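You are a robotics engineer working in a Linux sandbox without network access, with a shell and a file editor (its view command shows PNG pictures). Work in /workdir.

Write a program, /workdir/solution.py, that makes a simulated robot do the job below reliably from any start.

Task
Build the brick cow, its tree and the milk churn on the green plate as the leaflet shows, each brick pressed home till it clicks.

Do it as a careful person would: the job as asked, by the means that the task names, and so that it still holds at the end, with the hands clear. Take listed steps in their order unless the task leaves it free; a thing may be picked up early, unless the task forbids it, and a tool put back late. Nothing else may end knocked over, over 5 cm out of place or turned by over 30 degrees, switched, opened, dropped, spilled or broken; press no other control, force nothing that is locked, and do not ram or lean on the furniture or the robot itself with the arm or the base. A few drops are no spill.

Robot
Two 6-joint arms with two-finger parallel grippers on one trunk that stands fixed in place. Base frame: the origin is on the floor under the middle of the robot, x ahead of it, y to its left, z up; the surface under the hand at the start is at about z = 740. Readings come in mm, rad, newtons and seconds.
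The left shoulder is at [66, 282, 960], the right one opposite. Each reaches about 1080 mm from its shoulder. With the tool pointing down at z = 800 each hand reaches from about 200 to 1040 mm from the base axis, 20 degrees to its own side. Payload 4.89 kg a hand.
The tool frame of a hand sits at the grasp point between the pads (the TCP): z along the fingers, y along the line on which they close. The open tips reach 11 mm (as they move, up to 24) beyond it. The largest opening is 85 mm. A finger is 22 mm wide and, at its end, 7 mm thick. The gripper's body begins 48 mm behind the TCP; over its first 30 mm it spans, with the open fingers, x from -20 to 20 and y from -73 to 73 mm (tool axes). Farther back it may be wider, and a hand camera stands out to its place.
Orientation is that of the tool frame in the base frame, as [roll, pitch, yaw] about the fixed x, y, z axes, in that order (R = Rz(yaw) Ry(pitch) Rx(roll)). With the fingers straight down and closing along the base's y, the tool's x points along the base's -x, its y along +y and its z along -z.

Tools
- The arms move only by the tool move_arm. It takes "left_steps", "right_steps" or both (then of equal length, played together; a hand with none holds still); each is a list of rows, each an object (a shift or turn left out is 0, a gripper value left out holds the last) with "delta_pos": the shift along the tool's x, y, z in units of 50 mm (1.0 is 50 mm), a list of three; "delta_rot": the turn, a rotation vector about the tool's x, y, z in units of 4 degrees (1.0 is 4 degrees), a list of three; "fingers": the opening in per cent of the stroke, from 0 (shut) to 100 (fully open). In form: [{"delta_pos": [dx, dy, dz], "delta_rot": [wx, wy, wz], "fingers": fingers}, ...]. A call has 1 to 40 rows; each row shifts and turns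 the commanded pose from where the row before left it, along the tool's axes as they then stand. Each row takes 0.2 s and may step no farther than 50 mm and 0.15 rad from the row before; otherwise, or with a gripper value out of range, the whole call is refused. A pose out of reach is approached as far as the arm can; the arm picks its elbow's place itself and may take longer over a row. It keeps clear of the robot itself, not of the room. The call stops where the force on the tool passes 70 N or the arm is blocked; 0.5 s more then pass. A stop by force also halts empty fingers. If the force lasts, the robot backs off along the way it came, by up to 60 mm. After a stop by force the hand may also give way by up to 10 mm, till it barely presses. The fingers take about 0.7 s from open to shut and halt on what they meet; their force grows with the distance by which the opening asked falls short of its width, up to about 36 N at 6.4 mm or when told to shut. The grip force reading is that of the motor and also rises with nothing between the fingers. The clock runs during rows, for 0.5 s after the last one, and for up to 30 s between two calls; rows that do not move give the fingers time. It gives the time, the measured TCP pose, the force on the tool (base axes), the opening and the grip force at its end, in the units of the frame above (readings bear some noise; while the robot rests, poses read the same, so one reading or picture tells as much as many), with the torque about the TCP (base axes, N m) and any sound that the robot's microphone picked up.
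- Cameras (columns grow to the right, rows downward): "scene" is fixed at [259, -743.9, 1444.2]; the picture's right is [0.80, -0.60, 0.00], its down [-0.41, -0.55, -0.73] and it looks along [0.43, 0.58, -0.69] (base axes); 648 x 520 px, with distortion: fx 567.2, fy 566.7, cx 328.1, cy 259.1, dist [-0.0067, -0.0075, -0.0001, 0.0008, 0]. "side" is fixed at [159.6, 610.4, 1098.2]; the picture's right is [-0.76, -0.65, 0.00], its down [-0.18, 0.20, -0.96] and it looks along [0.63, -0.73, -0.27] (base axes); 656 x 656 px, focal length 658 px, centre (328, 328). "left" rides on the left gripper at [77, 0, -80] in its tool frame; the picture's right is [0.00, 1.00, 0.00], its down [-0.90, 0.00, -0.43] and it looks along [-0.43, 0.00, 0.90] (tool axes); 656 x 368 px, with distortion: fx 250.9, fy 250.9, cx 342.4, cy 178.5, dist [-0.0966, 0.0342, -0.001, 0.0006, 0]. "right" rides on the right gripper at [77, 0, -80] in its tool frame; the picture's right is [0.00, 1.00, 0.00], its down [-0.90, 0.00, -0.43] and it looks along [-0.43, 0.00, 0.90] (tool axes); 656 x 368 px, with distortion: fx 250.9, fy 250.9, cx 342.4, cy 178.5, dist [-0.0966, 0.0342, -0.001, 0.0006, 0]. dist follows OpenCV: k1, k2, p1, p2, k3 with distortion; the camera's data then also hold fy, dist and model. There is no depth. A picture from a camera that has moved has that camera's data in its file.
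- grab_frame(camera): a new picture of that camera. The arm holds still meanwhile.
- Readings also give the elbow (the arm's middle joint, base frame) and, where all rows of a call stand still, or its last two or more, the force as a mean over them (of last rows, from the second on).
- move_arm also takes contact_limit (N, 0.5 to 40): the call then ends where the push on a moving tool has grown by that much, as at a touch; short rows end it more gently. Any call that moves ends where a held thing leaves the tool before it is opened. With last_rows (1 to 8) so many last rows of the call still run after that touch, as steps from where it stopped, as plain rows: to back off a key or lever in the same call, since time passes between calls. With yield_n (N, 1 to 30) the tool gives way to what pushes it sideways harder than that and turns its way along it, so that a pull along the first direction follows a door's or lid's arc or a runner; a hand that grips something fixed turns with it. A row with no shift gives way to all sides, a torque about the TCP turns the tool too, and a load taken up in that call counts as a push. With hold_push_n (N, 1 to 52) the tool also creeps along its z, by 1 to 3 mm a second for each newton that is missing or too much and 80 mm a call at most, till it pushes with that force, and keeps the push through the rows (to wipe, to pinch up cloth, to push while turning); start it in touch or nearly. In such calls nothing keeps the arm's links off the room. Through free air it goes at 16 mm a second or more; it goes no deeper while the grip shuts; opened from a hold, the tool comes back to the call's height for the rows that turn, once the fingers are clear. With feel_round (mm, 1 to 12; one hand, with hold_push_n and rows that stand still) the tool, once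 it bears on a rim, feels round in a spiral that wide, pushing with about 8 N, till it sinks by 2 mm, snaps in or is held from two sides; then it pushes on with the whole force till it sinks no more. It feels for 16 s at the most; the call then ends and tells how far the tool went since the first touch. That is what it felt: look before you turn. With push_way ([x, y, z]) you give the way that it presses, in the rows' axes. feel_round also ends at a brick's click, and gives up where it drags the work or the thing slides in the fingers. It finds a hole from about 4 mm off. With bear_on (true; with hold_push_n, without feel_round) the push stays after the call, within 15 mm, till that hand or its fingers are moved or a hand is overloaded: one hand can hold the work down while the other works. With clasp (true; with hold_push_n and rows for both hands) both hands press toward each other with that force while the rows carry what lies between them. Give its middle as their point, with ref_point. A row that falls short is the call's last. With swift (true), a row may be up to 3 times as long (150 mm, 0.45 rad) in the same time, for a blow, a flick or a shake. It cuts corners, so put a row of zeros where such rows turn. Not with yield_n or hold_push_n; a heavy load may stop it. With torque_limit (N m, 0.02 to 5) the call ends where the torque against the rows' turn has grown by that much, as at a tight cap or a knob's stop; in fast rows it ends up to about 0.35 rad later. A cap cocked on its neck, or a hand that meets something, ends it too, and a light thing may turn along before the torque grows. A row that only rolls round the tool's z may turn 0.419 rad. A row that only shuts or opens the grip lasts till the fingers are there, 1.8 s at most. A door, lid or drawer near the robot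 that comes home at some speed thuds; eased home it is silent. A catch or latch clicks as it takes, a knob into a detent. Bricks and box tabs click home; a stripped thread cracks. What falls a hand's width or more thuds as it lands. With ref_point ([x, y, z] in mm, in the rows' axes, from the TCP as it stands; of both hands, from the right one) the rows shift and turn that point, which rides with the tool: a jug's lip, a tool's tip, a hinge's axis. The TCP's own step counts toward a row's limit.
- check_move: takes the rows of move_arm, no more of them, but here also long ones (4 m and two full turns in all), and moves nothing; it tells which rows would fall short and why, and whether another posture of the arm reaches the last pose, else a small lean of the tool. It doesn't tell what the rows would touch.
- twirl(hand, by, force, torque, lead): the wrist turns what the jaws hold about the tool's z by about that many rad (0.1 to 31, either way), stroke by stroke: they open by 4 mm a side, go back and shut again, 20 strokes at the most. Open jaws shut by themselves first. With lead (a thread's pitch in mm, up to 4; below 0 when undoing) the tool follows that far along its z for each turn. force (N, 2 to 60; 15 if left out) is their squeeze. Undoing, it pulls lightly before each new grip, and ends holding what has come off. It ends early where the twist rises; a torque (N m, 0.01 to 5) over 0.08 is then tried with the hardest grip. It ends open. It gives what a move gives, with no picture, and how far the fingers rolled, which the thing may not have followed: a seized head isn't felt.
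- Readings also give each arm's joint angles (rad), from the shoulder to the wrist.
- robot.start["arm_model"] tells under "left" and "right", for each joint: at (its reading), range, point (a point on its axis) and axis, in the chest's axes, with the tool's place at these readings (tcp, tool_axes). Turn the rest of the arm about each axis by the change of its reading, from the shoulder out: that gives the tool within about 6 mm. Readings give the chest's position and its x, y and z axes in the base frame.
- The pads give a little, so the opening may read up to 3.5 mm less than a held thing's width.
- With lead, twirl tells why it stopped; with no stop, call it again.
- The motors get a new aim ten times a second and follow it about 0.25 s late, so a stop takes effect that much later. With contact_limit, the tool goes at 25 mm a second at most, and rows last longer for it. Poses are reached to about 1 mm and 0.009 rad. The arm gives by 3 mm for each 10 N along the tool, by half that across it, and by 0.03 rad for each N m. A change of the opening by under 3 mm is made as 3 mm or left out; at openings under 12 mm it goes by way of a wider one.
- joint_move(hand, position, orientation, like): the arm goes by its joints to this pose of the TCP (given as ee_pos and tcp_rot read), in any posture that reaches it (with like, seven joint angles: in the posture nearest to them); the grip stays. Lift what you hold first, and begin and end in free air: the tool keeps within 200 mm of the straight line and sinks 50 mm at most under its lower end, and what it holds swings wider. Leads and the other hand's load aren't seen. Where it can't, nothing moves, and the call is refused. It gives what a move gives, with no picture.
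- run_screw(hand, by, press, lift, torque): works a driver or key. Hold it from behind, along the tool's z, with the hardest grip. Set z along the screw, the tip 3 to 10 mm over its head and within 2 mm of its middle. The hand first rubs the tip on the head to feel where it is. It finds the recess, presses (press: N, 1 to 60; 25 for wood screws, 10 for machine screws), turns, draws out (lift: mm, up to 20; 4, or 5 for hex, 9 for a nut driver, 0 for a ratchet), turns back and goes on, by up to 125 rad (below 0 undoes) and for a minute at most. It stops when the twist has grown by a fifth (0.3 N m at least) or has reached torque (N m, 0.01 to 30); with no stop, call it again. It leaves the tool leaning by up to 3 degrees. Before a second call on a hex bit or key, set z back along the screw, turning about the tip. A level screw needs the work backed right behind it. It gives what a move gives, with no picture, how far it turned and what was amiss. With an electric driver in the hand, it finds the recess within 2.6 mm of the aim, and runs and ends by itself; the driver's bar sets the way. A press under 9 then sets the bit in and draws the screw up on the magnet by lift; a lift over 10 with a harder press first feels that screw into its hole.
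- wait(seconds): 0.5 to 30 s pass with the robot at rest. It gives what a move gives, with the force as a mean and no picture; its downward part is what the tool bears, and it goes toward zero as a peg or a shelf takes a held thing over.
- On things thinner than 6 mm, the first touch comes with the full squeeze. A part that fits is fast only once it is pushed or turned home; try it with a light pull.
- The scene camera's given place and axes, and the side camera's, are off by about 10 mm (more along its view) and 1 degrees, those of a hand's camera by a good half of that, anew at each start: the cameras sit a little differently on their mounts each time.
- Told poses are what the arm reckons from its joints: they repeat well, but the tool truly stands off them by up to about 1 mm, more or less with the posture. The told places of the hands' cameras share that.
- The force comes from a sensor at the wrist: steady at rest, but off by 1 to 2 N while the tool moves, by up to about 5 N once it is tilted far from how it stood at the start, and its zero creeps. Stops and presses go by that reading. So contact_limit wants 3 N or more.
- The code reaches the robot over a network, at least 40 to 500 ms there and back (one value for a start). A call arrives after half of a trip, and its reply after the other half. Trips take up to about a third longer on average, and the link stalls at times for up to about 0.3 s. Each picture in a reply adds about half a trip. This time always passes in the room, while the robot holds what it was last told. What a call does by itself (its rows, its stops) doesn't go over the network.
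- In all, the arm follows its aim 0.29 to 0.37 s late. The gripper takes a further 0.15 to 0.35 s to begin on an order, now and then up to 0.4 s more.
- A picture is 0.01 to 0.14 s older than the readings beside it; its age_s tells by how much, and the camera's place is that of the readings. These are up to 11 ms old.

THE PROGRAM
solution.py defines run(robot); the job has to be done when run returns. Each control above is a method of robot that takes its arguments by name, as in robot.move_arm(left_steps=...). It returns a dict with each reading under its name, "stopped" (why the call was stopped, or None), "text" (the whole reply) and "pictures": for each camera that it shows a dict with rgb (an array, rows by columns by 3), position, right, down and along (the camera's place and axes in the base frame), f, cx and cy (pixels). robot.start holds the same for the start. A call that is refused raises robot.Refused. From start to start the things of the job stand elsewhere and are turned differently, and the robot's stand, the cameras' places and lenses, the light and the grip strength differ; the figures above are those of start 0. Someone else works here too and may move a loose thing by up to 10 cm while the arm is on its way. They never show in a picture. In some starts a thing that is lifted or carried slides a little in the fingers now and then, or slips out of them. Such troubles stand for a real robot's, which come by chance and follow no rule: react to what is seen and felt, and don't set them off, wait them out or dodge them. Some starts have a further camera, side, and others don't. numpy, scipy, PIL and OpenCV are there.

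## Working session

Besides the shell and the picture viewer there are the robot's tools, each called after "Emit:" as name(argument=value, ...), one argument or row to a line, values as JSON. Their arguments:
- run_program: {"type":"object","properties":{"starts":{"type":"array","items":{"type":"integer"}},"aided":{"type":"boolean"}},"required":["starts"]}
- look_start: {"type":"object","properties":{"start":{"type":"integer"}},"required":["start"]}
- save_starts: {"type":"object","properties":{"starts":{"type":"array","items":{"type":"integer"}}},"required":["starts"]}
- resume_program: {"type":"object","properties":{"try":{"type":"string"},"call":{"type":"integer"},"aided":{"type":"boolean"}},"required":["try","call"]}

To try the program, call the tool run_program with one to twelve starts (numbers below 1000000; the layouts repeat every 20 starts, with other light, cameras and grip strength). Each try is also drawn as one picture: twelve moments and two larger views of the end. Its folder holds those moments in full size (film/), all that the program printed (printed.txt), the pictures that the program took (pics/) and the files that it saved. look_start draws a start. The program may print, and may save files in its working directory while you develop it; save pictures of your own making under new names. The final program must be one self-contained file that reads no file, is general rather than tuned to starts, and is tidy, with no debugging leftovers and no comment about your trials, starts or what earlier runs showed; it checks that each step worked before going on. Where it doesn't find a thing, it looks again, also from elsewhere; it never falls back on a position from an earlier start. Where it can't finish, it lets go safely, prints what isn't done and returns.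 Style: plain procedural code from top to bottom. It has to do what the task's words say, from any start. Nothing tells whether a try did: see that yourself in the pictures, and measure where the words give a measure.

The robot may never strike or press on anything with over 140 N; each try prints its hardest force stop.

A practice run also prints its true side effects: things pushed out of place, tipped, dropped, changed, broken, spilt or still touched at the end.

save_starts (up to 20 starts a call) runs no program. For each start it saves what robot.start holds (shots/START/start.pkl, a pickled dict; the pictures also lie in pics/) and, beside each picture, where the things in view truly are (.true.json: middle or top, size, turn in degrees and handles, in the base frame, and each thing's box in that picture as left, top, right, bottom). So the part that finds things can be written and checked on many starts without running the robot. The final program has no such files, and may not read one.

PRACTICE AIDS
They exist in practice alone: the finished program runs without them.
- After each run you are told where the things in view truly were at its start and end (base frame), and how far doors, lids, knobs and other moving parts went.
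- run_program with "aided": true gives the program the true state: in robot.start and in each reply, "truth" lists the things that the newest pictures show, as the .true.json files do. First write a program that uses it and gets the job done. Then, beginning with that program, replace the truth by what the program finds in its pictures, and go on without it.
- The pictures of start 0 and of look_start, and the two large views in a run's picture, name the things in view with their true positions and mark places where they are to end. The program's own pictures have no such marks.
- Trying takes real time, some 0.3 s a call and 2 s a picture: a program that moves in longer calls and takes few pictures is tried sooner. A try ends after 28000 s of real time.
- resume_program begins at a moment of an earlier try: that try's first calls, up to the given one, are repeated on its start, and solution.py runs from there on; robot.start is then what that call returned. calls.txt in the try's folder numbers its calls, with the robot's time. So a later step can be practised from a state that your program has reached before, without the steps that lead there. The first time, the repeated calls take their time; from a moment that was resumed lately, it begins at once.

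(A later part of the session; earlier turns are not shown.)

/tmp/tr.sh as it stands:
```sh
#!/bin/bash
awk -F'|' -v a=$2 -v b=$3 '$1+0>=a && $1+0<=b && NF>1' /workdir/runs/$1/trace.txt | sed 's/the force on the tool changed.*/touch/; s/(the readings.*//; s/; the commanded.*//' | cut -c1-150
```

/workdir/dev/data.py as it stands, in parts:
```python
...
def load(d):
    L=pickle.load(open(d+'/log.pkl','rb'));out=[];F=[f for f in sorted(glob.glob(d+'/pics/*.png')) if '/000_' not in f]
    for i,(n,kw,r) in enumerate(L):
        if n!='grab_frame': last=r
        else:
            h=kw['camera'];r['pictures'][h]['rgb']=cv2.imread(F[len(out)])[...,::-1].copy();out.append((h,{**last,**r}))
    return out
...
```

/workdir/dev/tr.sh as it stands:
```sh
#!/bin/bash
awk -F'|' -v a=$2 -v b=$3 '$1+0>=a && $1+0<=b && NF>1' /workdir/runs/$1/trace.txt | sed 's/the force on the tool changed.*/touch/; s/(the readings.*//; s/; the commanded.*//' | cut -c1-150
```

```bash
cd /workdir && ls runs | tail -20 && grep -n "pop\|click\|FAULT\|PLAN\|^.*!" runs/020_start23/trace.txt | cut -c1-170 | head -120
```

```text
018_start10
018_start12
018_start2
018_start3
018_start7
018_start8
019_start1
019_start11
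019_start13
019_start14
019_start4
019_start5
019_start6
019_start9
020_start20
020_start22
020_start23
020_start24
020_start25
020_start34
4:81|105 PLAN 0 black 2x2 right direct 0.40 at [642.00 -303.00] grasp [0.00 0.00 0.00] tilt 0.00
15:97|150 reply click None
17:100|155 PLAN 1 black 2x2 right direct 0.49 at [646.00 -135.00] grasp [0.00 0.00 -90.01] tilt 0.00
30:121|182 reply click None
32:124|186 PLAN 2 white 2x2 right direct 0.36 at [878.00 -377.00] grasp [0.00 0.00 0.00] tilt 0.00
44:143|213 reply click None
46:146|218 PLAN 3 white 2x2 left direct 0.80 at [817.00 84.00] grasp [0.00 0.00 -90.01] tilt 0.00
59:166|250 reply click None
64:180|274 !FAULT crowded white 2x6 brown 2x4
65:180|274 PLAN 4 white 2x6 left relay [740. 310.] 0.41 at [860.59 354.87] grasp [0.00 0.00 180.01] tilt 0.00
70:192|301 PLAN 4 white 2x6 left direct 0.13 at [871.00 303.00] grasp [0.00 0.00 0.00] tilt 0.00
89:220|339 reply click None
91:223|343 PLAN 5 brown 2x2 left direct 0.51 at [893.00 137.00] grasp [0.00 0.00 -90.01] tilt 0.00
103:240|368 reply click None
105:248|382 reply pop None
106:250|385 !FAULT dragged plate to [784.24 -104.64 739.99 0.16 0.01 -86.85]
107:250|385 PLAN 6 white 2x2 left direct 2.67 at [923.00 47.00] grasp [0.00 0.00 -90.01] tilt 15.00
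112:259|398 !put back white 2x2
115:276|426 !plate found [783.00 -105.00 740.38 0.00 0.00 -87.07]
117:276|426 !voted grey round [736.00 230.00 744.38] 1.65
118:289|452 !lying grey round [732.00 214.00 760.38] 5.49 misfit 17.17 centre [733.39 215.30 750.62] up [-0.02 0.01 1.00] x [0.81 0.58 0.01]
119:289|452 PLAN 6 white 2x2 left direct 2.66 at [923.00 47.00] grasp [0.00 0.00 -90.01] tilt 15.00
131:307|479 reply click None
143:325|502 !firm up {'click': 7, 'pop': 1} 1
146:331|510 reply click None
148:333|512 !firm up {'click': 8, 'pop': 1} 0
149:333|512 PLAN 7 brown 2x3 left direct 0.89 at [635.00 48.00] grasp [8.00 -0.00 180.01] tilt 0.00
162:353|539 reply click None
164:356|543 PLAN 8 red 2x3 left direct 3.36 at [732.00 14.00] grasp [0.00 0.00 90.01] tilt 0.00
178:376|571 reply click None
180:379|575 PLAN 9 white 2x4 plate left direct 1.29 at [631.00 158.00] grasp [0.00 0.00 180.01] tilt 0.00
215:431|643 !firm up {'click': 10, 'pop': 1} 1
226:446|661 !firm up {'click': 10, 'pop': 1} 1
238:462|679 !firm up {'click': 10, 'pop': 1} 1
250:478|698 !firm up {'click': 10, 'pop': 1} 1
251:478|698 !no click white 2x4 plate
275:510|736 reply pop None
277:511|737 reply click None
278:513|740 !firm up {'click': 11, 'pop': 2} 1
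289:528|757 !firm up {'click': 11, 'pop': 2} 1
298:540|771 reply pop None
300:541|772 reply pop, click, click None
301:543|775 !firm up {'click': 13, 'pop': 4} 1
310:555|789 reply pop None
312:556|790 reply click None
313:558|792 !firm up {'click': 14, 'pop': 5} 1
314:558|792 !no click white 2x4 plate
324:571|808 reply pop None
326:572|809 reply click None
327:574|812 !no click from above white 2x4 plate
328:574|812 PLAN 9 white 2x4 plate left direct 2.41 at [750.24 -42.13] grasp [0.00 0.00 180.01] tilt 0.00
333:583|825 !put back white 2x4 plate
334:584|829 reply click None
335:584|829 !missed left [-0.67 3.81 -21.56 -0.01 -0.01 0.00] [759.77 89.98 809.53] [1.10 0.60 39.60]
341:593|841 !missed left [0.11 -0.68 4.09 -0.00 -0.00 -0.00] [839.10 169.80 845.20] [-0.20 0.50 -0.60]
342:593|841 !dropped white 2x4 plate
343:593|841 !search [838.50 169.90]
345:605|854 !voted white 2x4 plate [860.00 170.00 776.38] 5.16
346:617|874 !lying white 2x4 plate [848.00 166.00 804.38] 5.40 misfit 84.16 centre [838.69 183.40 800.41] up [0.83 0.16 -0.54] x [0.54 0.03 0.84]
348:669|936 !voted white 2x4 plate [796.00 238.00 776.38] 8.35
349:681|964 !lying white 2x4 plate [792.00 202.00 812.38] 6.77 misfit 83.98 centre [788.00 191.11 800.62] up [0.68 -0.34 -0.65] x [0.31 -0.66 0.68]
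351:733|1023 !voted white 2x4 plate [788.00 234.00 776.38] 8.14
352:745|1052 !lying white 2x4 plate [784.00 202.00 812.38] 5.76 misfit 87.97 centre [778.58 178.06 795.11] up [0.85 0.50 -0.16] x [0.31 -0.24 0.92]
353:757|1067 !plate found [829.00 156.00 740.38 -0.00 -0.00 -90.01]
355:757|1067 !voted white 2x4 plate [735.00 230.00 744.38] 1.63
356:769|1089 !lying white 2x4 plate [731.00 218.00 760.38] 5.27 misfit 25.26 centre [731.85 232.14 743.51] up [0.06 -0.58 -0.81] x [0.04 0.82 -0.58]
357:769|1089 !righting left width 62.87 approach [0.46 0.19 -0.87] release [-0.26 -0.66 -0.71] up [0.21 -0.98 -0.05] at [654.27 220.38 770.08]
361:791|1134 !plate found [829.00 155.00 740.38 -0.00 -0.00 -90.01]
363:803|1147 !voted white 2x4 plate [807.00 241.00 824.38] 2.59
364:815|1168 !lying white 2x4 plate [795.00 241.00 832.38] 4.40 misfit 1.12 centre [796.99 218.90 829.83] up [0.06 0.03 1.00] x [-0.03 1.00 -0.02]
365:815|1168 !righting left width 31.80 approach [-0.06 -0.00 -1.00] release [-0.00 0.00 -1.00] up [-0.00 0.02 1.00] at [660.00 209.87 741.13]
369:822|1188 !missed left [0.16 -2.30 -11.39 0.01 0.00 -0.00] [660.00 210.00 810.91] [0.50 -1.10 20.70]
370:823|1189 !missed left [-0.85 1.72 9.92 -0.01 0.01 -0.00] [659.73 150.25 811.24] [-0.40 0.40 0.60]
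375:844|1215 !plate found [695.00 149.00 740.38 -0.00 -0.00 -90.01]
377:856|1227 !voted white 2x4 plate [660.00 262.00 744.38] 1.91
378:868|1247 !lying white 2x4 plate [660.00 258.00 756.38] 3.41 misfit 10.22 centre [658.78 242.40 750.42] up [0.00 0.25 -0.97] x [-0.21 0.95 0.25]
379:868|1247 !righting left width 31.80 approach [0.18 -0.68 -0.71] release [-0.10 0.49 -0.87] up [-0.21 0.98 -0.01] at [859.38 252.95 772.35]
383:890|1283 !plate found [695.00 149.00 740.38 -0.00 -0.00 -90.01]
385:902|1296 !voted white 2x4 plate [872.00 182.00 752.38] 3.61
386:914|1318 !lying white 2x4 plate [868.00 186.00 760.38] 4.87 misfit 21.08 centre [863.24 181.38 765.39] up [-0.32 -0.94 0.09] x [-0.23 0.17 0.96]
387:914|1318 !righting left width 31.80 approach [0.39 0.62 -0.68] release [-0.21 -0.68 -0.71] up [0.03 0.09 1.00] at [854.54 172.40 743.38]
390:933|1346 !voted white 2x4 plate [880.00 194.00 752.38] 2.62
391:945|1366 !lying white 2x4 plate [876.00 194.00 760.38] 3.99 misfit 22.09 centre [869.52 192.32 772.24] up [0.97 0.24 0.02] x [-0.04 0.08 1.00]
392:945|1366 !righting left width 31.80 approach [-0.23 -0.14 -0.96] release [0.35 0.61 -0.71] up [0.24 0.42 0.87] at [864.11 197.10 755.85]
395:964|1393 !voted white 2x4 plate [892.00 174.00 744.38] 2.93
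396:976|1413 !lying white 2x4 plate [884.00 174.00 756.38] 3.93 misfit 22.60 centre [878.28 176.52 769.55] up [1.00 0.01 -0.03] x [0.03 0.02 1.00]
397:976|1413 !righting left width 31.80 approach [0.00 -0.02 -1.00] release [0.48 0.51 -0.71] up [0.50 0.53 0.69] at [884.71 175.00 763.60]
403:998|1448 !voted white 2x4 plate [924.00 206.00 744.38] 2.64
404:1010|1468 !lying white 2x4 plate [916.00 206.00 756.38] 4.07 misfit 19.24 centre [910.29 205.97 770.73] up [0.78 0.62 -0.01] x [-0.10 0.14 0.98]
405:1010|1468 !righting left width 31.80 approach [-0.10 -0.29 -0.95] release [0.07 0.70 -0.71] up [0.05 0.51 0.86] at [880.75 218.02 756.70]
408:1029|1496 !voted white 2x4 plate [940.00 194.00 744.38] 2.81
409:1041|1516 !lying white 2x4 plate [932.00 194.00 756.38] 4.01 misfit 17.75 centre [923.94 195.84 764.35] up [0.95 0.25 0.17] x [-0.22 0.18 0.96]
410:1041|1516 !righting left width 31.80 approach [0.05 -0.23 -0.97] release [0.37 0.60 -0.71] up [0.30 0.49 0.82] at [904.05 176.57 758.65]
416:1063|1552 !voted white 2x4 plate [928.00 194.00 748.38] 2.87
417:1075|1572 !lying white 2x4 plate [924.00 194.00 756.38] 4.18 misfit 18.44 centre [915.14 194.79 763.56] up [0.87 0.49 0.10] x [-0.23 0.22 0.95]
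418:1075|1572 !righting left width 31.80 approach [-0.09 -0.38 -0.92] release [0.20 0.68 -0.71] up [0.12 0.39 0.91] at [902.44 178.26 753.42]
424:1097|1610 !voted white 2x4 plate [900.00 182.00 760.38] 5.08
425:1109|1630 !lying white 2x4 plate [900.00 178.00 764.38] 8.28 misfit 22.84 centre [918.62 178.39 745.39] up [-0.43 -0.15 -0.89] x [0.90 -0.00 -0.43]
426:1109|1630 !righting left width 31.80 approach [0.27 -0.11 -0.96] release [0.06 -0.70 -0.71] up [0.09 -0.99 -0.07] at [901.13 157.57 772.66]
431:1131|1668 !no plan white 2x4 plate
433:1183|1729 !voted white 2x4 plate [908.00 150.00 760.38] 6.77
434:1195|1756 !lying white 2x4 plate [908.00 150.00 764.38] 8.70 misfit 26.28 centre [923.59 145.67 743.96] up [-0.39 0.03 -0.92] x [0.91 -0.15 -0.39]
435:1195|1756 !righting left width 31.80 approach [-0.00 -0.03 -1.00] release [0.26 -0.04 -0.97] up [-0.13 0.02 -0.99] at [906.20 149.08 755.04]
441:1217|1789 !voted white 2x4 plate [896.00 150.00 756.38] 5.24
442:1229|1809 !lying white 2x4 plate [892.00 150.00 764.38] 9.07 misfit 25.47 centre [892.47 150.97 759.79] up [0.99 0.13 0.09] x [-0.11 0.17 0.98]
443:1229|1809 !righting left width 31.80 approach [0.02 -0.18 -0.98] release [0.43 0.56 -0.71] up [0.39 0.51 0.77] at [884.47 155.82 760.87]
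448:1251|1845 !voted white 2x4 plate [892.00 150.00 744.38] 2.90
449:1263|1865 !lying white 2x4 plate [888.00 150.00 756.38] 3.80 misfit 19.01 centre [878.71 151.62 770.20] up [0.91 0.42 0.03] x [-0.16 0.29 0.94]
450:1263|1865 !righting left width 31.80 approach [-0.10 -0.40 -0.91] release [0.24 0.66 -0.71] up [0.16 0.45 0.88] at [882.81 157.76 755.53]
453:1282|1892 !voted white 2x4 plate [904.00 134.00 752.38] 2.78
454:1294|1912 !lying white 2x4 plate [900.00 134.00 756.38] 4.18 misfit 20.31 centre [892.05 136.77 767.16] up [0.99 0.03 0.10] x [-0.11 0.11 0.99]
455:1294|1912 !righting left width 31.80 approach [0.00 -0.11 -0.99] release [0.48 0.52 -0.71] up [0.43 0.46 0.78] at [885.06 135.42 760.44]
461:1316|1948 !voted white 2x4 plate [908.00 154.00 748.38] 2.75
462:1328|1968 !lying white 2x4 plate [904.00 154.00 756.38] 4.01 misfit 19.36 centre [895.63 155.52 766.79] up [0.83 0.56 0.00] x [-0.18 0.25 0.95]
463:1328|1968 !righting left width 31.80 approach [-0.05 -0.39 -0.92] release [-0.16 -0.69 -0.71] up [-0.11 -0.48 0.87] at [898.12 142.09 756.24]
466:1347|1997 !voted white 2x4 plate [916.00 134.00 744.38] 2.72
467:1359|2017 !lying white 2x4 plate [908.00 138.00 756.38] 3.90 misfit 19.99 centre [901.27 137.78 768.29] up [0.85 -0.53 0.02] x [-0.18 -0.26 0.95]
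468:1359|2017 !righting left width 31.80 approach [0.17 0.27 -0.95] release [0.16 -0.69 -0.71] up [0.15 -0.68 0.72] at [901.57 143.11 762.49]
471:1378|2043 !voted white 2x4 plate [924.00 158.00 744.38] 2.80
472:1390|2064 !lying white 2x4 plate [916.00 158.00 760.38] 3.84 misfit 17.98 centre [912.10 155.89 762.77] up [0.81 0.58 0.03] x [-0.22 0.25 0.94]
```

```bash
cd /workdir && dev/tr.sh 020_start23 220 432
```

```text
220|339 reply click None
220|339  press 22.00 h -2.12 F 22.30 side [-0.85 -4.68] xy [-0.06 0.36]
223|343 PLAN 5 brown 2x2 left direct 0.51 at [893.00 137.00] grasp [0.00 0.00 -90.01] tilt 0.00
225|346 sight brown 2x2 scan 0.74 fit 0.94 moved [0.39 0.46 -0.21 -2.56]
229|353 gripped 31.70 21.80 off [0.17 -0.15 0.20 0.11 -0.02 -0.01] seen [0.07 0.07 -0.03] 0.99 free [0.32 -0.03 -0.94]
232|358 held dx 0.11 [-0.02 -0.04] 0.80 free [0.50 -0.16 -1.05]
232|358 plate [-0.44 0.92 0.00 -0.10 0.02 0.04] scan 0.50 fit 0.99
232|358 rim 0
232|358 seat [0.01 0.04 0.09] 0.99
235|362 hover [-0.09 0.14 7.70 -0.06 -0.26 -0.26] 0.21 0.00
236|363  press 6.00 h 2.95 F 2.40 side [-0.53 -1.33] xy [0.23 -0.09]
237|364  press 8.00 h 2.75 F 6.40 side [-1.16 -2.66] xy [0.22 0.01]
238|365  press 10.00 h 2.25 F 8.20 side [-1.53 -3.18] xy [0.12 0.10]
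239|367  press 12.00 h -0.05 F 8.30 side [0.81 -2.14] xy [0.01 0.29]
240|368 reply click None
240|368  press 14.00 h -0.45 F 11.50 side [-1.81 -3.59] xy [0.11 0.40]
248|382 reply pop None
250|385 !FAULT dragged plate to [784.24 -104.64 739.99 0.16 0.01 -86.85]
250|385 PLAN 6 white 2x2 left direct 2.67 at [923.00 47.00] grasp [0.00 0.00 -90.01] tilt 15.00
252|387 sight white 2x2 scan 0.82 fit 1.00 moved [0.31 0.40 -0.00 1.84]
256|393 gripped 31.70 21.20 off [-0.18 -0.18 0.56 -0.11 -0.21 -0.08] seen [0.42 0.01 -0.01] 0.90 free [0.51 -0.03 -0.50]
259|398 held dx -0.02 [0.03 0.01] 0.96 free [1.02 -0.45 0.18]
259|398 plate [3.30 3.70 0.81 -0.04 0.12 -1.75] scan 0.00 fit 0.26
259|398 !put back white 2x2
261|406 reply None stopped in row 13 (left hand): touch
261|406 set down [-0.83 0.40 0.23 -0.02 0.20 0.02] [0.50 -0.60 2.30]
276|426 !plate found [783.00 -105.00 740.38 0.00 0.00 -87.07]
276|426 stock 10 13 of 14 ['grey round']
276|426 !voted grey round [736.00 230.00 744.38] 1.65
289|452 !lying grey round [732.00 214.00 760.38] 5.49 misfit 17.17 centre [733.39 215.30 750.62] up [-0.02 0.01 1.00] x [0.81 0.58 0.01]
289|452 PLAN 6 white 2x2 left direct 2.66 at [923.00 47.00] grasp [0.00 0.00 -90.01] tilt 15.00
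291|457 sight white 2x2 scan 0.87 fit 1.00 moved [0.50 -0.78 -0.04 0.20]
295|463 gripped 31.70 22.00 off [0.13 0.61 0.18 0.49 0.00 -0.13] seen [0.18 -0.05 -0.01] 0.94 free [0.95 -0.42 -0.41]
298|468 held dx 0.06 [0.06 0.02] 0.92 free [1.95 -1.03 -0.43]
298|468 plate [-0.06 1.07 -0.00 0.08 0.12 0.17] scan 0.46 fit 0.97
298|468 rim 0
298|468 seat [0.00 0.06 0.09] 0.97
301|472 hover [0.46 -0.00 6.80 -0.02 -0.02 0.07] 0.47 0.07
303|474 hover [0.38 -0.00 7.80 -0.02 -0.02 0.07] 0.39 0.31
304|475  press 6.00 h 2.90 F 4.00 side [-0.30 -1.68] xy [0.16 0.15]
305|476  press 8.00 h 2.50 F 7.90 side [-0.85 -2.35] xy [0.06 0.16]
306|478  press 10.00 h 2.20 F 9.10 side [-0.86 -2.65] xy [0.16 0.15]
307|479 reply click None
307|479  press 12.00 h -0.50 F 8.50 side [-0.63 -1.96] xy [0.07 0.35]
314|489  press 6.00 h 1.29 F -0.10 side [0.30 -0.02] xy [0.24 0.01]
315|490  press 8.00 h -0.31 F 1.40 side [0.41 0.28] xy [0.14 0.02]
316|491  press 10.00 h -0.31 F 5.60 side [-0.22 -0.08] xy [0.14 0.02]
317|493  press 12.00 h -0.41 F 9.50 side [-0.98 -1.04] xy [0.15 0.12]
318|494  press 14.00 h -0.41 F 12.50 side [-1.12 -1.73] xy [0.25 0.11]
319|495  press 16.00 h -0.41 F 16.30 side [-1.67 -2.49] xy [0.25 0.11]
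320|496  press 18.00 h -0.41 F 19.90 side [0.11 -2.79] xy [0.25 0.11]
321|497  press 20.00 h -0.41 F 23.30 side [-2.99 -4.32] xy [0.25 0.21]
322|498  press 22.00 h -0.41 F 26.90 side [-1.40 -4.40] xy [0.25 0.21]
323|499  press 24.00 h -0.51 F 30.70 side [-1.54 -4.99] xy [0.26 0.31]
325|502 !firm up {'click': 7, 'pop': 1} 1
329|507  press 6.00 h 1.26 F 0.40 side [-0.08 0.31] xy [0.24 -0.00]
330|509  press 8.00 h -0.04 F 3.10 side [-0.31 -0.08] xy [0.25 0.09]
331|510 reply click None
331|510  press 10.00 h -0.14 F 7.20 side [-0.46 -0.77] xy [-0.05 0.11]
333|512 !firm up {'click': 8, 'pop': 1} 0
333|512 PLAN 7 brown 2x3 left direct 0.89 at [635.00 48.00] grasp [8.00 -0.00 180.01] tilt 0.00
335|514 sight brown 2x3 scan 0.77 fit 0.99 moved [-0.92 -0.50 -0.02 -2.27]
339|520 gripped 31.70 21.40 off [-0.54 0.16 0.11 0.06 0.25 -0.15] seen [-0.19 -0.04 0.13] 0.94 free [0.50 -0.67 -0.60]
342|526 held dx -0.05 [0.02 -0.05] 0.85 free [0.59 -0.80 -0.51]
342|526 plate [-1.05 0.50 -0.25 0.02 0.01 -0.17] scan 0.41 fit 0.99
342|526 rim 0
342|526 seat [0.02 -0.04 0.01] 0.99
345|530 hover [-0.44 -0.50 7.35 0.07 0.10 0.16] 0.68 0.00
347|532 hover [-0.35 -0.25 6.98 -0.04 -0.41 0.16] 0.45 0.00
349|534 hover [0.00 -0.14 7.15 0.07 0.10 0.16] 0.14 0.48
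350|536  press 6.00 h 3.57 F 5.10 side [-1.16 -0.93] xy [-0.15 0.16]
351|537  press 8.00 h 3.37 F 7.60 side [-1.59 -1.41] xy [-0.15 0.16]
352|538  press 10.00 h 3.07 F 11.00 side [-1.94 -2.19] xy [-0.15 0.06]
353|539 reply click None
353|539  press 12.00 h 0.17 F 10.30 side [-2.12 -1.78] xy [-0.03 0.25]
356|543 PLAN 8 red 2x3 left direct 3.36 at [732.00 14.00] grasp [0.00 0.00 90.01] tilt 0.00
358|545 sight red 2x3 scan 0.75 fit 0.93 moved [0.08 -0.11 -0.14 -1.21]
362|551 gripped 47.50 21.60 off [0.06 0.42 0.24 0.13 -0.20 -0.20] seen [0.70 -0.02 -0.11] 0.92 free [1.31 -0.45 -0.71]
365|558 held dx -0.12 [0.09 -0.10] 0.99 free [0.56 0.10 -0.29]
365|558 plate [-0.92 0.03 0.07 -0.11 -0.06 -0.08] scan 0.49 fit 0.96
365|558 rim 0
365|558 seat [0.00 0.11 0.18] 0.87
368|562 hover [0.76 -0.14 6.82 -0.08 -0.11 -0.05] 0.78 0.00
370|564 hover [-0.14 -0.04 7.52 0.04 -0.11 -0.17] 0.19 0.00
371|565  press 6.00 h 2.96 F 3.60 side [-0.34 -0.68] xy [-0.08 0.17]
372|566  press 8.00 h 2.76 F 6.90 side [-0.76 -1.06] xy [-0.08 0.17]
373|568  press 10.00 h 2.56 F 10.50 side [-1.33 -2.24] xy [-0.07 0.27]
374|569  press 12.00 h 2.46 F 12.10 side [-1.74 -2.52] xy [0.03 0.27]
375|570  press 14.00 h 2.06 F 15.90 side [-2.19 -3.30] xy [-0.07 0.27]
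376|571 reply click None
376|571  press 16.00 h -0.94 F 14.90 side [-2.46 -2.88] xy [0.23 0.26]
379|575 PLAN 9 white 2x4 plate left direct 1.29 at [631.00 158.00] grasp [0.00 0.00 180.01] tilt 0.00
381|578 sight white 2x4 plate scan 0.83 fit 1.00 moved [-0.55 -0.40 -0.19 1.37]
385|585 gripped 31.70 21.70 off [0.66 0.67 -0.12 -0.00 0.13 0.13] seen [-0.09 0.02 0.45] 0.99 free [0.31 -0.47 -0.36]
388|591 held dx 0.04 [-0.04 0.01] 0.99 free [0.15 -0.23 -0.22]
388|591 plate [-0.05 0.94 -0.00 0.08 0.12 0.02] scan 0.32 fit 0.98
388|591 rim 0
388|591 seat [-0.04 0.01 0.04] 0.95
391|595 hover [-0.00 0.40 6.53 -0.03 -0.09 -0.09] 0.44 0.54
393|597 hover [0.11 0.49 7.43 -0.03 -0.09 0.03] 0.52 0.00
395|600 hover [0.00 -0.45 6.43 -0.14 0.03 -0.03] 0.46 0.09
397|602 hover [0.50 -0.42 6.53 -0.02 0.03 0.37] 0.80 0.00
399|604 hover [-0.00 -0.57 6.63 -0.02 0.03 0.08] 0.61 0.51
401|607 hover [0.14 -0.28 6.83 -0.03 -0.03 0.03] 0.32 0.00
402|608  press 6.00 h 3.72 F 5.00 side [-1.10 -1.54] xy [0.15 0.02]
403|609  press 8.00 h 3.52 F 8.90 side [-1.44 -2.12] xy [0.16 0.12]
404|610  press 10.00 h 3.52 F 10.50 side [-1.77 -2.70] xy [0.16 0.12]
405|611  press 12.00 h 3.32 F 14.20 side [-2.11 -3.28] xy [0.16 0.21]
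406|612  press 14.00 h 3.12 F 17.30 side [-2.69 -4.65] xy [0.27 0.41]
407|614  press 16.00 h 2.22 F 19.30 side [-2.10 -2.68] xy [0.27 0.21]
408|615  press 18.00 h 0.82 F 19.50 side [-1.99 -2.48] xy [0.68 0.39]
409|616  press 20.00 h -1.38 F 20.70 side [-1.97 -1.88] xy [0.59 0.49]
410|617  press 22.00 h -2.48 F 22.40 side [-0.28 -2.17] xy [0.39 0.40]
411|618  press 24.00 h -2.48 F 24.60 side [-0.42 -2.66] xy [0.40 0.50]
412|619  press 26.00 h -2.58 F 28.20 side [-1.16 -3.22] xy [0.40 0.50]
419|629  press 6.00 h 1.37 F 0.60 side [0.22 0.49] xy [0.31 0.30]
420|630  press 8.00 h 0.07 F 1.50 side [0.33 0.69] xy [0.31 0.20]
421|632  press 10.00 h -0.03 F 5.50 side [1.57 -0.27] xy [0.21 0.20]
422|633  press 12.00 h -0.03 F 9.10 side [-1.09 -1.24] xy [0.31 0.20]
423|634  press 14.00 h -0.13 F 12.60 side [-1.44 -1.92] xy [0.32 0.30]
424|635  press 16.00 h -0.13 F 14.30 side [-1.58 -2.61] xy [0.32 0.30]
425|636  press 18.00 h -0.13 F 19.40 side [-2.72 -2.95] xy [0.32 0.40]
426|637  press 20.00 h -0.23 F 21.00 side [0.30 -0.69] xy [0.21 0.20]
427|639  press 22.00 h -0.23 F 24.30 side [-2.05 -1.37] xy [0.32 0.30]
428|640  press 24.00 h -0.33 F 27.70 side [-0.80 -2.13] xy [0.32 0.30]
429|641  press 26.00 h -0.33 F 31.30 side [-3.36 -3.00] xy [0.42 0.29]
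431|643 !firm up {'click': 10, 'pop': 1} 1
```

```bash
cd /workdir && dev/tr.sh 020_start23 432 594 | cut -c1-110
```

```text
435|648  press 6.00 h 1.82 F 2.60 side [-0.90 0.25] xy [0.23 0.50]
436|649  press 8.00 h 1.72 F 5.70 side [-0.64 -0.36] xy [0.23 0.50]
437|650  press 10.00 h 1.32 F 9.20 side [-1.36 -0.52] xy [0.14 0.71]
438|651  press 12.00 h 0.72 F 10.30 side [-0.44 1.84] xy [-0.25 0.83]
439|653  press 14.00 h 0.32 F 14.50 side [-0.92 0.66] xy [-0.35 0.83]
440|654  press 16.00 h 0.32 F 17.20 side [-3.56 0.10] xy [-0.25 0.83]
441|655  press 18.00 h 0.22 F 20.30 side [-2.21 -0.77] xy [-0.35 0.83]
442|656  press 20.00 h 0.22 F 23.70 side [-2.36 -1.66] xy [-0.34 0.93]
443|657  press 22.00 h 0.22 F 27.40 side [-3.24 -2.91] xy [-0.05 0.82]
444|658  press 24.00 h 0.22 F 31.00 side [-3.90 -3.78] xy [-0.04 0.92]
446|661 !firm up {'click': 10, 'pop': 1} 1
450|666  press 6.00 h 0.97 F -0.30 side [0.32 0.28] xy [0.21 0.25]
451|667  press 8.00 h 0.17 F 2.50 side [0.71 0.37] xy [0.32 0.35]
452|668  press 10.00 h 0.17 F 5.30 side [0.17 -0.20] xy [0.32 0.35]
453|669  press 12.00 h 0.17 F 9.00 side [-0.18 -0.98] xy [0.42 0.34]
454|670  press 14.00 h 0.07 F 12.60 side [-1.12 -1.53] xy [0.42 0.34]
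455|671  press 16.00 h 0.07 F 15.80 side [-1.36 -2.02] xy [0.43 0.44]
456|672  press 18.00 h -0.03 F 19.50 side [-0.89 -0.44] xy [0.42 0.34]
457|674  press 20.00 h -0.03 F 22.90 side [-1.95 -3.48] xy [0.53 0.54]
458|675  press 22.00 h -0.13 F 26.50 side [-1.98 -1.78] xy [0.53 0.44]
459|676  press 24.00 h -0.13 F 29.90 side [-2.53 -2.55] xy [0.53 0.44]
460|677  press 26.00 h -0.13 F 33.20 side [-0.35 -2.85] xy [0.53 0.44]
462|679 !firm up {'click': 10, 'pop': 1} 1
466|684  press 6.00 h 1.32 F -0.30 side [-0.28 0.41] xy [-0.01 -0.28]
467|685  press 8.00 h 0.62 F 2.50 side [-0.72 -0.16] xy [-0.00 -0.29]
468|687  press 10.00 h 0.62 F 5.00 side [-0.96 -0.85] xy [0.00 -0.19]
469|688  press 12.00 h 0.62 F 9.10 side [-1.71 -1.61] xy [0.00 -0.19]
470|689  press 14.00 h 0.52 F 12.40 side [-2.36 -2.37] xy [0.01 -0.09]
471|690  press 16.00 h 0.52 F 16.40 side [-2.81 -2.95] xy [0.11 -0.09]
472|691  press 18.00 h 0.42 F 19.60 side [-2.86 -3.74] xy [0.12 0.11]
473|692  press 20.00 h 0.42 F 23.30 side [-3.72 -4.80] xy [0.24 0.50]
474|694  press 22.00 h 0.42 F 27.20 side [-4.46 -5.36] xy [0.25 0.70]
475|695  press 24.00 h 0.32 F 30.00 side [-4.74 -4.64] xy [0.35 0.70]
476|696  press 26.00 h 0.32 F 34.10 side [-4.88 -5.23] xy [0.35 0.80]
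478|698 !firm up {'click': 10, 'pop': 1} 1
478|698 !no click white 2x4 plate
482|704  press 6.00 h 0.93 F 0.00 side [0.01 0.20] xy [0.14 0.02]
483|705  press 8.00 h 0.43 F 2.50 side [0.78 -0.24] xy [0.14 0.02]
484|706  press 10.00 h 0.43 F 5.50 side [-0.16 -0.89] xy [0.14 0.02]
485|707  press 12.00 h 0.33 F 8.90 side [-0.54 -2.17] xy [-0.17 -0.16]
486|708  press 14.00 h 0.33 F 12.90 side [-0.97 -2.54] xy [-0.17 -0.16]
487|709  press 16.00 h 0.23 F 16.00 side [-1.35 -3.92] xy [-0.06 -0.07]
488|710  press 18.00 h 0.23 F 19.80 side [-2.50 -4.56] xy [-0.06 0.03]
489|712  press 20.00 h 0.13 F 23.40 side [-2.75 -5.34] xy [-0.05 0.13]
490|713  press 22.00 h 0.13 F 26.90 side [-3.29 -6.01] xy [0.06 0.33]
491|714  press 24.00 h 0.13 F 30.70 side [-3.87 -7.18] xy [0.38 0.91]
492|715  press 26.00 h 0.03 F 33.70 side [-3.71 -5.89] xy [0.49 1.00]
493|716  press 28.00 h 0.03 F 37.30 side [-4.16 -6.56] xy [0.50 1.10]
494|717  press 30.00 h -0.07 F 40.70 side [-4.71 -7.33] xy [0.60 1.20]
500|725  press 6.00 h 1.47 F -0.20 side [0.28 -0.41] xy [0.44 -0.11]
501|726  press 8.00 h -0.23 F 1.10 side [0.38 -0.32] xy [0.45 -0.11]
502|727  press 10.00 h -0.23 F 5.50 side [-0.28 -1.18] xy [0.45 -0.11]
503|728  press 12.00 h -0.33 F 9.00 side [-1.01 -1.54] xy [0.55 -0.01]
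504|729  press 14.00 h -0.33 F 12.90 side [-1.07 -2.54] xy [0.55 -0.01]
505|730  press 16.00 h -0.43 F 16.10 side [-1.72 -3.20] xy [0.56 0.08]
506|731  press 18.00 h -0.43 F 18.10 side [-1.95 -3.79] xy [0.57 0.18]
507|733  press 20.00 h -0.53 F 21.50 side [-2.49 -4.26] xy [0.67 0.28]
508|734  press 22.00 h -0.53 F 24.20 side [-0.61 -4.65] xy [0.57 0.28]
509|735  press 24.00 h -0.13 F 28.10 side [-3.34 -4.81] xy [0.49 0.79]
510|736 reply pop None
510|736  press 26.00 h -0.23 F 31.50 side [-3.41 -4.00] xy [0.49 0.79]
511|737 reply click None
513|740 !firm up {'click': 11, 'pop': 2} 1
517|744  press 6.00 h 0.47 F 0.10 side [0.50 0.07] xy [0.16 0.01]
518|746  press 8.00 h 0.27 F 3.60 side [-0.22 -0.09] xy [0.26 0.00]
519|747  press 10.00 h 0.27 F 7.10 side [-0.79 -1.35] xy [0.27 0.10]
520|748  press 12.00 h 0.17 F 9.60 side [-1.11 -1.44] xy [0.27 0.10]
521|749  press 14.00 h 0.17 F 13.10 side [-1.77 -2.50] xy [0.27 0.20]
522|750  press 16.00 h 0.07 F 16.00 side [-1.59 -0.70] xy [0.27 0.10]
523|751  press 18.00 h 0.07 F 20.40 side [-2.65 -3.65] xy [0.28 0.30]
524|752  press 20.00 h -0.03 F 23.60 side [-2.39 -2.26] xy [0.27 0.20]
525|754  press 22.00 h -0.03 F 26.80 side [-3.55 -3.20] xy [0.28 0.30]
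526|755  press 24.00 h -0.13 F 30.60 side [-3.81 -3.98] xy [0.19 0.51]
528|757 !firm up {'click': 11, 'pop': 2} 1
532|762  press 6.00 h 0.92 F 0.30 side [0.21 0.29] xy [0.06 0.11]
533|763  press 8.00 h 0.12 F 2.70 side [-0.31 0.02] xy [0.15 -0.09]
534|764  press 10.00 h 0.12 F 5.60 side [-0.55 -0.57] xy [0.25 -0.10]
535|765  press 12.00 h 0.02 F 9.00 side [-1.17 -0.83] xy [0.25 0.00]
536|767  press 14.00 h 0.02 F 12.40 side [-1.44 -1.92] xy [0.25 0.00]
537|768  press 16.00 h -0.08 F 16.30 side [-1.86 -1.99] xy [0.26 0.10]
538|769  press 18.00 h -0.08 F 20.00 side [-2.63 -3.15] xy [0.36 0.20]
539|770  press 20.00 h -0.18 F 23.20 side [-3.16 -3.62] xy [0.36 0.20]
540|771 reply pop None
540|771  press 22.00 h -0.18 F 26.40 side [-3.50 -4.20] xy [0.37 0.39]
541|772 reply pop, click, click None
543|775 !firm up {'click': 13, 'pop': 4} 1
547|780  press 6.00 h 0.97 F 0.10 side [0.22 0.49] xy [0.18 0.41]
548|781  press 8.00 h 0.37 F 2.80 side [-0.21 0.01] xy [0.18 0.41]
549|782  press 10.00 h 0.27 F 6.30 side [-0.44 -0.37] xy [0.18 0.41]
550|783  press 12.00 h 0.27 F 9.70 side [-0.06 1.41] xy [0.18 0.31]
551|784  press 14.00 h 0.17 F 13.10 side [-1.53 -1.71] xy [0.18 0.41]
552|785  press 16.00 h 0.07 F 16.50 side [-1.37 -0.31] xy [0.08 0.41]
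553|786  press 18.00 h 0.07 F 20.50 side [-2.11 -0.87] xy [0.18 0.41]
554|788  press 20.00 h -0.03 F 23.90 side [-2.57 -1.65] xy [0.18 0.41]
555|789 reply pop None
555|789  press 22.00 h -0.03 F 27.30 side [-3.24 -2.91] xy [0.19 0.51]
556|790 reply click None
558|792 !firm up {'click': 14, 'pop': 5} 1
558|792 !no click white 2x4 plate
562|798  press 6.00 h 0.98 F 0.00 side [-0.30 -0.08] xy [0.09 0.07]
563|799  press 8.00 h 0.28 F 2.50 side [-0.62 -0.17] xy [-0.01 -0.02]
564|800  press 10.00 h 0.18 F 5.70 side [-0.55 -0.67] xy [-0.01 -0.02]
565|801  press 12.00 h 0.08 F 9.50 side [-1.18 -1.03] xy [-0.01 -0.02]
566|802  press 14.00 h 0.08 F 12.70 side [-1.86 -2.30] xy [-0.01 0.08]
567|803  press 16.00 h -0.02 F 16.30 side [-2.20 -2.78] xy [-0.01 0.08]
568|805  press 18.00 h -0.02 F 19.30 side [-2.16 -1.87] xy [-0.01 0.08]
569|806  press 20.00 h -0.12 F 23.40 side [-3.51 -4.51] xy [0.10 0.27]
570|807  press 22.00 h -0.12 F 26.80 side [-3.56 -3.40] xy [0.10 0.17]
571|808 reply pop None
571|808  press 24.00 h -0.12 F 30.00 side [-3.93 -4.58] xy [0.10 0.27]
572|809 reply click None
574|812 !no click from above white 2x4 plate
574|812 PLAN 9 white 2x4 plate left direct 2.41 at [750.24 -42.13] grasp [0.00 0.00 180.01] tilt 0.00
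576|814 sight white 2x4 plate scan 0.63 fit 0.95 moved [2.46 3.67 -2.62 0.84]
580|821 gripped 31.70 21.30 off [-0.10 -0.16 -0.58 -0.01 0.11 -0.04] seen [-0.90 0.09 0.15] 0.82 free [0.43 -1
583|825 held dx 0.01 [0.00 0.03] 0.83 free [0.36 -1.53 -0.17]
583|825 plate [0.22 -5.38 -0.59 -0.21 0.07 -0.21] scan 0.00 fit 0.29
583|825 !put back white 2x4 plate
584|829 reply click None
584|829 !missed left [-0.67 3.81 -21.56 -0.01 -0.01 0.00] [759.77 89.98 809.53] [1.10 0.60 39.60]
585|830 reply None stopped in row 2 (left hand): the force on the tool passed its limit at 70 
587|832 reply None stopped in row 2 (left hand): touch
587|832 set down [0.16 1.52 -48.39 0.17 -0.28 -0.12] [-1.20 -1.40 1.50]
590|836 reply None stopped in row 2 (left hand): touch
590|836 set down [-0.11 0.75 -48.52 0.06 0.11 0.12] [-1.40 -0.70 1.20]
593|841 !missed left [0.11 -0.68 4.09 -0.00 -0.00 -0.00] [839.10 169.80 845.20] [-0.20 0.50 -0.60]
593|841 !dropped white 2x4 plate
593|841 !search [838.50 169.90]
```

```bash
cd /workdir && grep -n "PLAN 12 " runs/020_start25/trace.txt | head -3; a=$(grep "PLAN 12 " runs/020_start25/trace.txt | head -1 | cut -d'|' -f1); dev/tr.sh 020_start25 $a $((a+45)); grep FAULT runs/020_start25/trace.txt
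```

```text
294:554|869 PLAN 12 pink slope right direct 1.04 at [893.00 -254.00] grasp [0.00 0.00 180.01] tilt 0.00
306:570|907 PLAN 12 pink slope right direct 1.04 at [893.00 -254.00] grasp [0.00 0.00 180.01] tilt 0.00
318:587|944 PLAN 12 pink slope right direct 1.04 at [893.00 -254.00] grasp [0.00 0.00 180.01] tilt 0.00
554|869 PLAN 12 pink slope right direct 1.04 at [893.00 -254.00] grasp [0.00 0.00 180.01] tilt 0.00
556|873 sight pink slope scan 0.48 fit 0.88 moved [0.24 0.58 0.06 -0.72]
560|879 gripped 31.50 37.00 off [0.26 0.22 0.22 0.15 0.03 0.18] seen [0.28 -0.14 0.00] 0.94 free [1.05 -0.84 -0.08]
563|888 held dx -0.13 [0.21 0.07] 0.84 free [2.19 -1.93 -1.21]
563|888 plate [-0.46 0.32 -0.19 -0.02 0.01 -0.04] scan 0.48 fit 0.94
563|888 rim 0
563|888 seat [0.01 0.06 0.04] 0.74
565|891 !missed right [0.13 -0.91 -8.06 0.00 -0.01 -0.00] [779.76 -158.09 901.55] [-2.00 -2.60 13.70]
565|891 !put back pink slope
566|899 !missed right [-1.49 -1.91 7.54 -0.00 -0.01 0.00] [892.89 -254.25 814.04] [-0.50 0.40 -0.20]
568|904 reply None stopped in row 13 (right hand): touch
568|904 set down [0.20 0.69 -0.35 0.47 -0.03 0.02] [-0.50 0.30 0.30]
570|907 PLAN 12 pink slope right direct 1.04 at [893.00 -254.00] grasp [0.00 0.00 180.01] tilt 0.00
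573|910 sight pink slope scan 0.51 fit 0.88 moved [0.80 -0.27 0.19 -0.01]
577|916 gripped 31.50 36.30 off [-0.73 0.15 0.89 0.21 0.36 -0.12] seen [0.55 -0.10 0.03] 0.80 free [1.58 -1.04 -0.28]
580|926 held dx -0.01 [0.22 0.00] 0.78 free [1.96 -1.21 -1.57]
580|926 plate [0.04 -0.19 -0.13 -0.11 0.04 -0.06] scan 0.48 fit 0.93
580|926 rim 0
580|926 seat [-0.19 -0.02 0.00] 0.72
582|928 !missed right [0.28 -0.90 -6.57 0.00 -0.01 -0.00] [779.52 -158.87 902.14] [-1.90 -2.80 10.80]
582|928 !put back pink slope
583|936 !missed right [-0.42 -1.94 7.10 0.00 -0.01 -0.00] [893.12 -253.40 814.71] [-0.30 0.50 -0.50]
585|941 reply None stopped in row 13 (right hand): touch
585|941 set down [0.29 0.51 -0.18 0.01 0.33 -0.03] [0.10 0.80 -0.30]
587|944 PLAN 12 pink slope right direct 1.04 at [893.00 -254.00] grasp [0.00 0.00 180.01] tilt 0.00
590|947 sight pink slope scan 0.49 fit 0.83 moved [0.56 0.15 0.22 0.66]
594|953 gripped 31.50 36.10 off [-0.21 -0.03 0.06 -0.02 -0.07 -0.21] seen [0.16 -0.13 0.02] 0.94 free [1.51 -1.42 0.06]
597|963 held dx -0.04 [0.23 0.01] 0.82 free [2.27 -2.03 -1.14]
597|963 plate [-0.33 -0.93 -0.02 -0.02 0.04 -0.45] scan 0.49 fit 0.93
597|963 rim 0
597|963 seat [-0.18 0.03 0.01] 0.79
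599|966 !missed right [0.27 -0.64 -7.32 0.01 -0.01 -0.00] [778.89 -157.65 901.29] [-2.00 -2.40 12.70]
599|966 !put back pink slope
110|170 !FAULT dragged plate to [816.69 -155.32 739.04 -0.22 -0.02 -115.20]
223|354 !FAULT aim off 1.08
267|416 !FAULT no crowding
300|474 !FAULT aim off 1.94
485|774 !FAULT aim off 1.93
```

```bash
cd /workdir && cat dev/crop.py | head -30; dev/tr.sh 020_start25 470 554 | grep -v " press " | cut -c1-140; python3 dev/crop.py 130,40,530,340,2,2 020_start25:563 020_start25:560; ls runs/020_start25
```

```text
import sys,pickle,glob,cv2,numpy as np
def pic(run,call):
    L=pickle.load(open(f'/workdir/runs/{run}/log.pkl','rb'))
    F=[f for f in sorted(glob.glob(f'/workdir/runs/{run}/pics/*.png'),key=lambda f:int(f.split('/')[-1].split('_')[0])) if '/000_' not in f]
    G=[i for i,l in enumerate(L) if l[0]=='grab_frame']
    k=max(j for j,g in enumerate(G) if g<=call)
    return cv2.imread(F[k])
if __name__=='__main__':
    x0,y0,x1,y1,z,cols=map(float,sys.argv[1].split(','));ims=[]
    for a in sys.argv[2:]:
        if ':' in a: run,a=a.split(':')
        im=cv2.resize(pic(run,int(a))[int(y0):int(y1),int(x0):int(x1)],None,fx=z,fy=z,interpolation=cv2.INTER_CUBIC)
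        cv2.putText(im,a,(3,14),0,0.5,(255,0,255),1);ims.append(im)
    cols=int(cols)
    while len(ims)%cols: ims.append(0*ims[0])
    cv2.imwrite('/tmp/crop.png',np.vstack([np.hstack(ims[i:i+cols]) for i in range(0,len(ims),cols)]))
472|754 reply click None
475|758 PLAN 10 white 2x4 right direct 0.45 at [741.00 -304.00] grasp [8.00 0.00 0.00] tilt 0.00
478|763 sight white 2x4 scan 0.93 fit 1.00 moved [-0.05 -0.05 -0.02 0.46]
482|769 gripped 31.50 36.50 off [0.08 0.11 0.30 -0.05 -0.28 0.16] seen [0.37 -0.02 -0.12] 0.97 free [-0.26 0.63 0.47]
485|774 held dx -0.00 [0.14 0.10] 0.95 free [-0.11 0.54 0.26]
485|774 plate [-0.31 -0.12 0.01 -0.13 0.01 -0.26] scan 0.45 fit 0.95
485|774 rim 0
485|774 seat [-0.12 0.19 -0.01] 0.82
485|774 !FAULT aim off 1.93
488|778 hover [0.51 -0.04 6.84 0.14 -0.23 0.29] 0.56 0.00
490|781 hover [-0.30 -0.42 6.94 0.09 -0.23 0.00] 0.51 0.00
492|783 hover [-0.16 0.10 7.01 0.09 0.28 0.11] 0.23 0.00
501|795 !no click white 2x4
514|811 !no click from above white 2x4
514|811 PLAN 10 white 2x4 right direct 0.56 at [786.00 -140.84] grasp [8.00 0.00 0.00] tilt 0.00
516|813 sight white 2x4 scan 0.79 fit 0.98 moved [-0.19 1.29 -0.40 -1.00]
520|819 gripped 31.50 36.60 off [-0.20 -0.40 0.45 -0.23 0.14 0.03] seen [0.05 0.21 0.10] 0.96 free [-0.36 0.65 -0.06]
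523|822 held dx 0.01 [0.04 0.02] 0.98 free [-0.27 0.51 -0.06]
523|822 plate [0.31 -0.63 0.12 -0.02 -0.02 0.03] scan 0.47 fit 0.95
523|822 rim 0
523|822 seat [-0.13 0.16 -0.00] 0.69
526|827 hover [0.25 0.23 6.27 0.24 -0.28 -0.25] 0.39 0.00
532|834 reply click None
535|838 PLAN 11 brown 2x4 right direct 0.60 at [647.00 111.00] grasp [0.00 0.00 180.01] tilt 0.00
537|843 sight brown 2x4 scan 0.81 fit 0.98 moved [1.96 0.98 -0.19 2.00]
541|849 gripped 31.50 36.50 off [0.38 0.42 0.07 0.06 -0.25 0.08] seen [0.11 0.02 0.17] 0.89 free [0.35 0.10 -0.98]
544|855 held dx 0.02 [-0.06 0.00] 0.84 free [0.56 -0.32 -0.58]
544|855 plate [0.12 0.02 0.26 0.08 0.06 -0.05] scan 0.30 fit 0.84
544|855 rim 0
544|855 seat [-0.05 0.01 0.03] 0.87
547|859 hover [-0.25 0.04 6.67 0.01 -0.19 -0.08] 0.27 0.00
551|864 reply click None
554|869 PLAN 12 pink slope right direct 1.04 at [893.00 -254.00] grasp [0.00 0.00 180.01] tilt 0.00
calls.txt
film
film.png
log.pkl
pics
printed.txt
solution.py
trace.txt
```

View /tmp/crop.png

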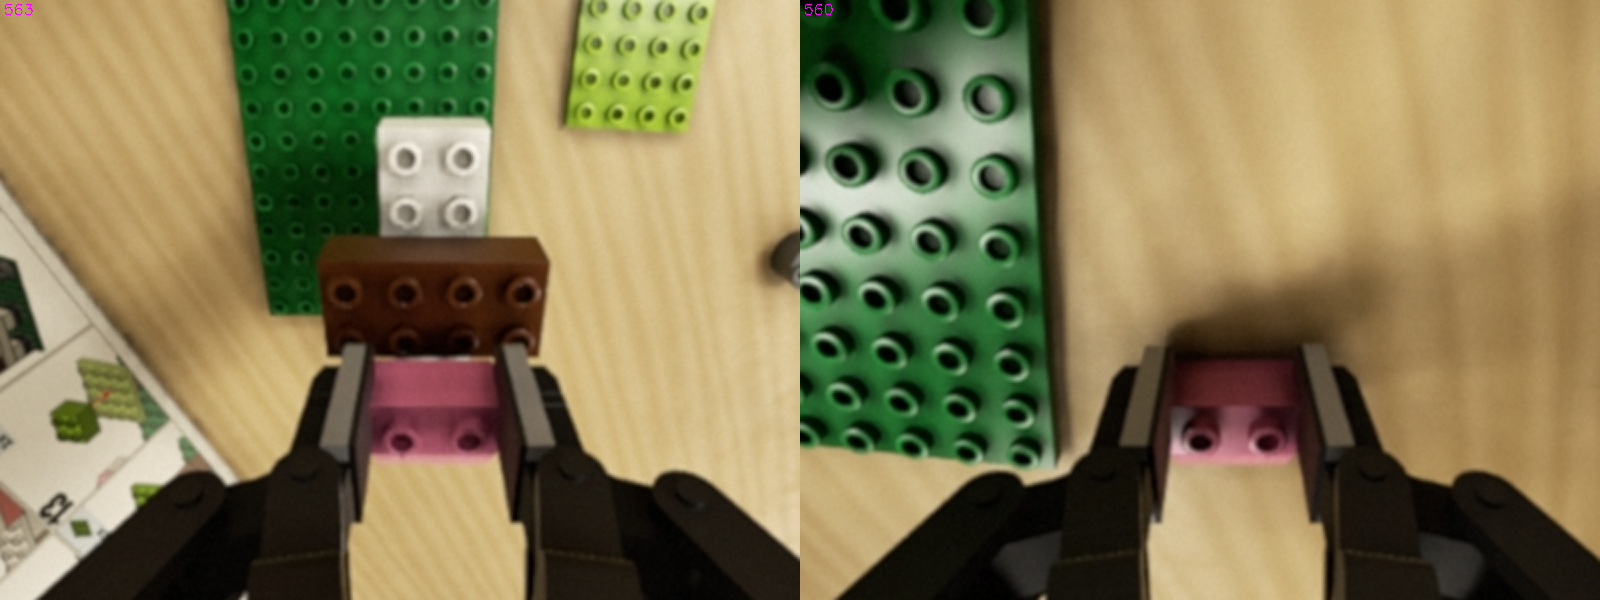

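```bash
cd /workdir && python3 - <<'E'
import pickle,numpy as np
L=pickle.load(open('runs/020_start25/log.pkl','rb'))
for c in (556,560,563,564,565):
    l=L[c]; print(c,l[0]); r=l[-1] if isinstance(l[-1],dict) else None
    for x in l[1:]:
        if isinstance(x,dict) and 'right_ee_pos' in x: 
            print(x['right_ee_pos'],x['right_tcp_rot'],x['right_wrist_force'],x['right_torque'])
            for t in x.get('truth',[]):
                if c in(560,563,565): print('   ',{k:t[k] for k in t if k not in('box','handles')})
E
```

```text
556 grab_frame
560 grab_frame
563 grab_frame
564 move_arm
[779.7, -158.2, 921.3] [3.131, 0.0, -2.002] [-0.2, 0.8, -0.3] [-0.11, -0.01, 0.01]
565 move_arm
[780.6, -158.6, 909.6] [3.135, 0.012, -2.0] [-2.0, -2.6, 13.7] [0.23, -0.1, 0.03]
    {'name': 'green base plate', 'centre': [817.0, -156.0, 745.0], 'size': [192.0, 128.0, 11.0], 'yaw': -116.0, 'tilt': 0, 'foot_top_z': [740.0, 751.0]}
    {'name': 'black two-by-two brick', 'centre': [824.0, -70.0, 758.0], 'size': [32.0, 32.0, 23.0], 'yaw': 64.0, 'tilt': 0, 'foot_top_z': [746.0, 770.0]}
    {'name': 'black two-by-two brick', 'centre': [796.0, -127.0, 758.0], 'size': [32.0, 32.0, 23.0], 'yaw': 154.0, 'tilt': 0, 'foot_top_z': [746.0, 770.0]}
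    {'name': 'white two-by-two brick', 'centre': [824.0, -70.0, 777.0], 'size': [32.0, 32.0, 23.0], 'yaw': -26.0, 'tilt': 0, 'foot_top_z': [766.0, 789.0]}
    {'name': 'white two-by-two brick', 'centre': [810.0, -98.0, 816.0], 'size': [32.0, 32.0, 23.0], 'yaw': -116.0, 'tilt': 0, 'foot_top_z': [804.0, 828.0]}
    {'name': 'white two-by-six brick', 'centre': [810.0, -98.0, 796.0], 'size': [96.0, 32.0, 23.0], 'yaw': -116.0, 'tilt': 0, 'foot_top_z': [785.0, 808.0]}
    {'name': 'brown two-by-two brick', 'centre': [824.0, -70.0, 816.0], 'size': [32.0, 32.0, 23.0], 'yaw': -116.0, 'tilt': 0, 'foot_top_z': [804.0, 828.0]}
    {'name': 'white two-by-two brick', 'centre': [796.0, -127.0, 777.0], 'size': [32.0, 32.0, 23.0], 'yaw': -26.0, 'tilt': 0, 'foot_top_z': [766.0, 789.0]}
    {'name': 'brown two-by-three brick', 'centre': [792.0, -134.0, 816.0], 'size': [48.0, 32.0, 23.0], 'yaw': 64.0, 'tilt': 0, 'foot_top_z': [804.0, 828.0]}
    {'name': 'white two-by-four building plate', 'centre': [817.0, -84.0, 829.0], 'size': [64.0, 32.0, 11.0], 'yaw': -116.0, 'tilt': 0, 'foot_top_z': [823.0, 834.0]}
    {'name': 'red two-by-three brick', 'centre': [792.0, -135.0, 835.0], 'size': [48.0, 32.0, 23.0], 'yaw': 64.0, 'tilt': 0, 'foot_top_z': [823.0, 847.0]}
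    {'name': 'white two-by-four brick', 'centre': [789.0, -142.0, 854.0], 'size': [64.0, 32.0, 23.0], 'yaw': 64.0, 'tilt': 1, 'foot_top_z': [842.0, 866.0]}
    {'name': 'brown two-by-four brick', 'centre': [796.0, -127.0, 873.0], 'size': [64.0, 32.0, 23.0], 'yaw': -26.0, 'tilt': 1, 'foot_top_z': [861.0, 885.0]}
    {'name': 'pink two-by-two sloped brick', 'centre': [788.0, -146.0, 894.0], 'size': [32.0, 32.0, 23.0], 'yaw': 65.0, 'tilt': 10, 'foot_top_z': [880.0, 909.0]}
    {'name': 'yellow round brick', 'centre': [674.0, -456.0, 752.0], 'size': [16.0, 16.0, 23.0], 'yaw': -172.0, 'tilt': 0, 'foot_top_z': [740.0, 763.0]}
    {'name': 'yellow round brick', 'centre': [723.0, -460.0, 752.0], 'size': [16.0, 16.0, 23.0], 'yaw': -91.0, 'tilt': 0, 'foot_top_z': [740.0, 763.0]}
```

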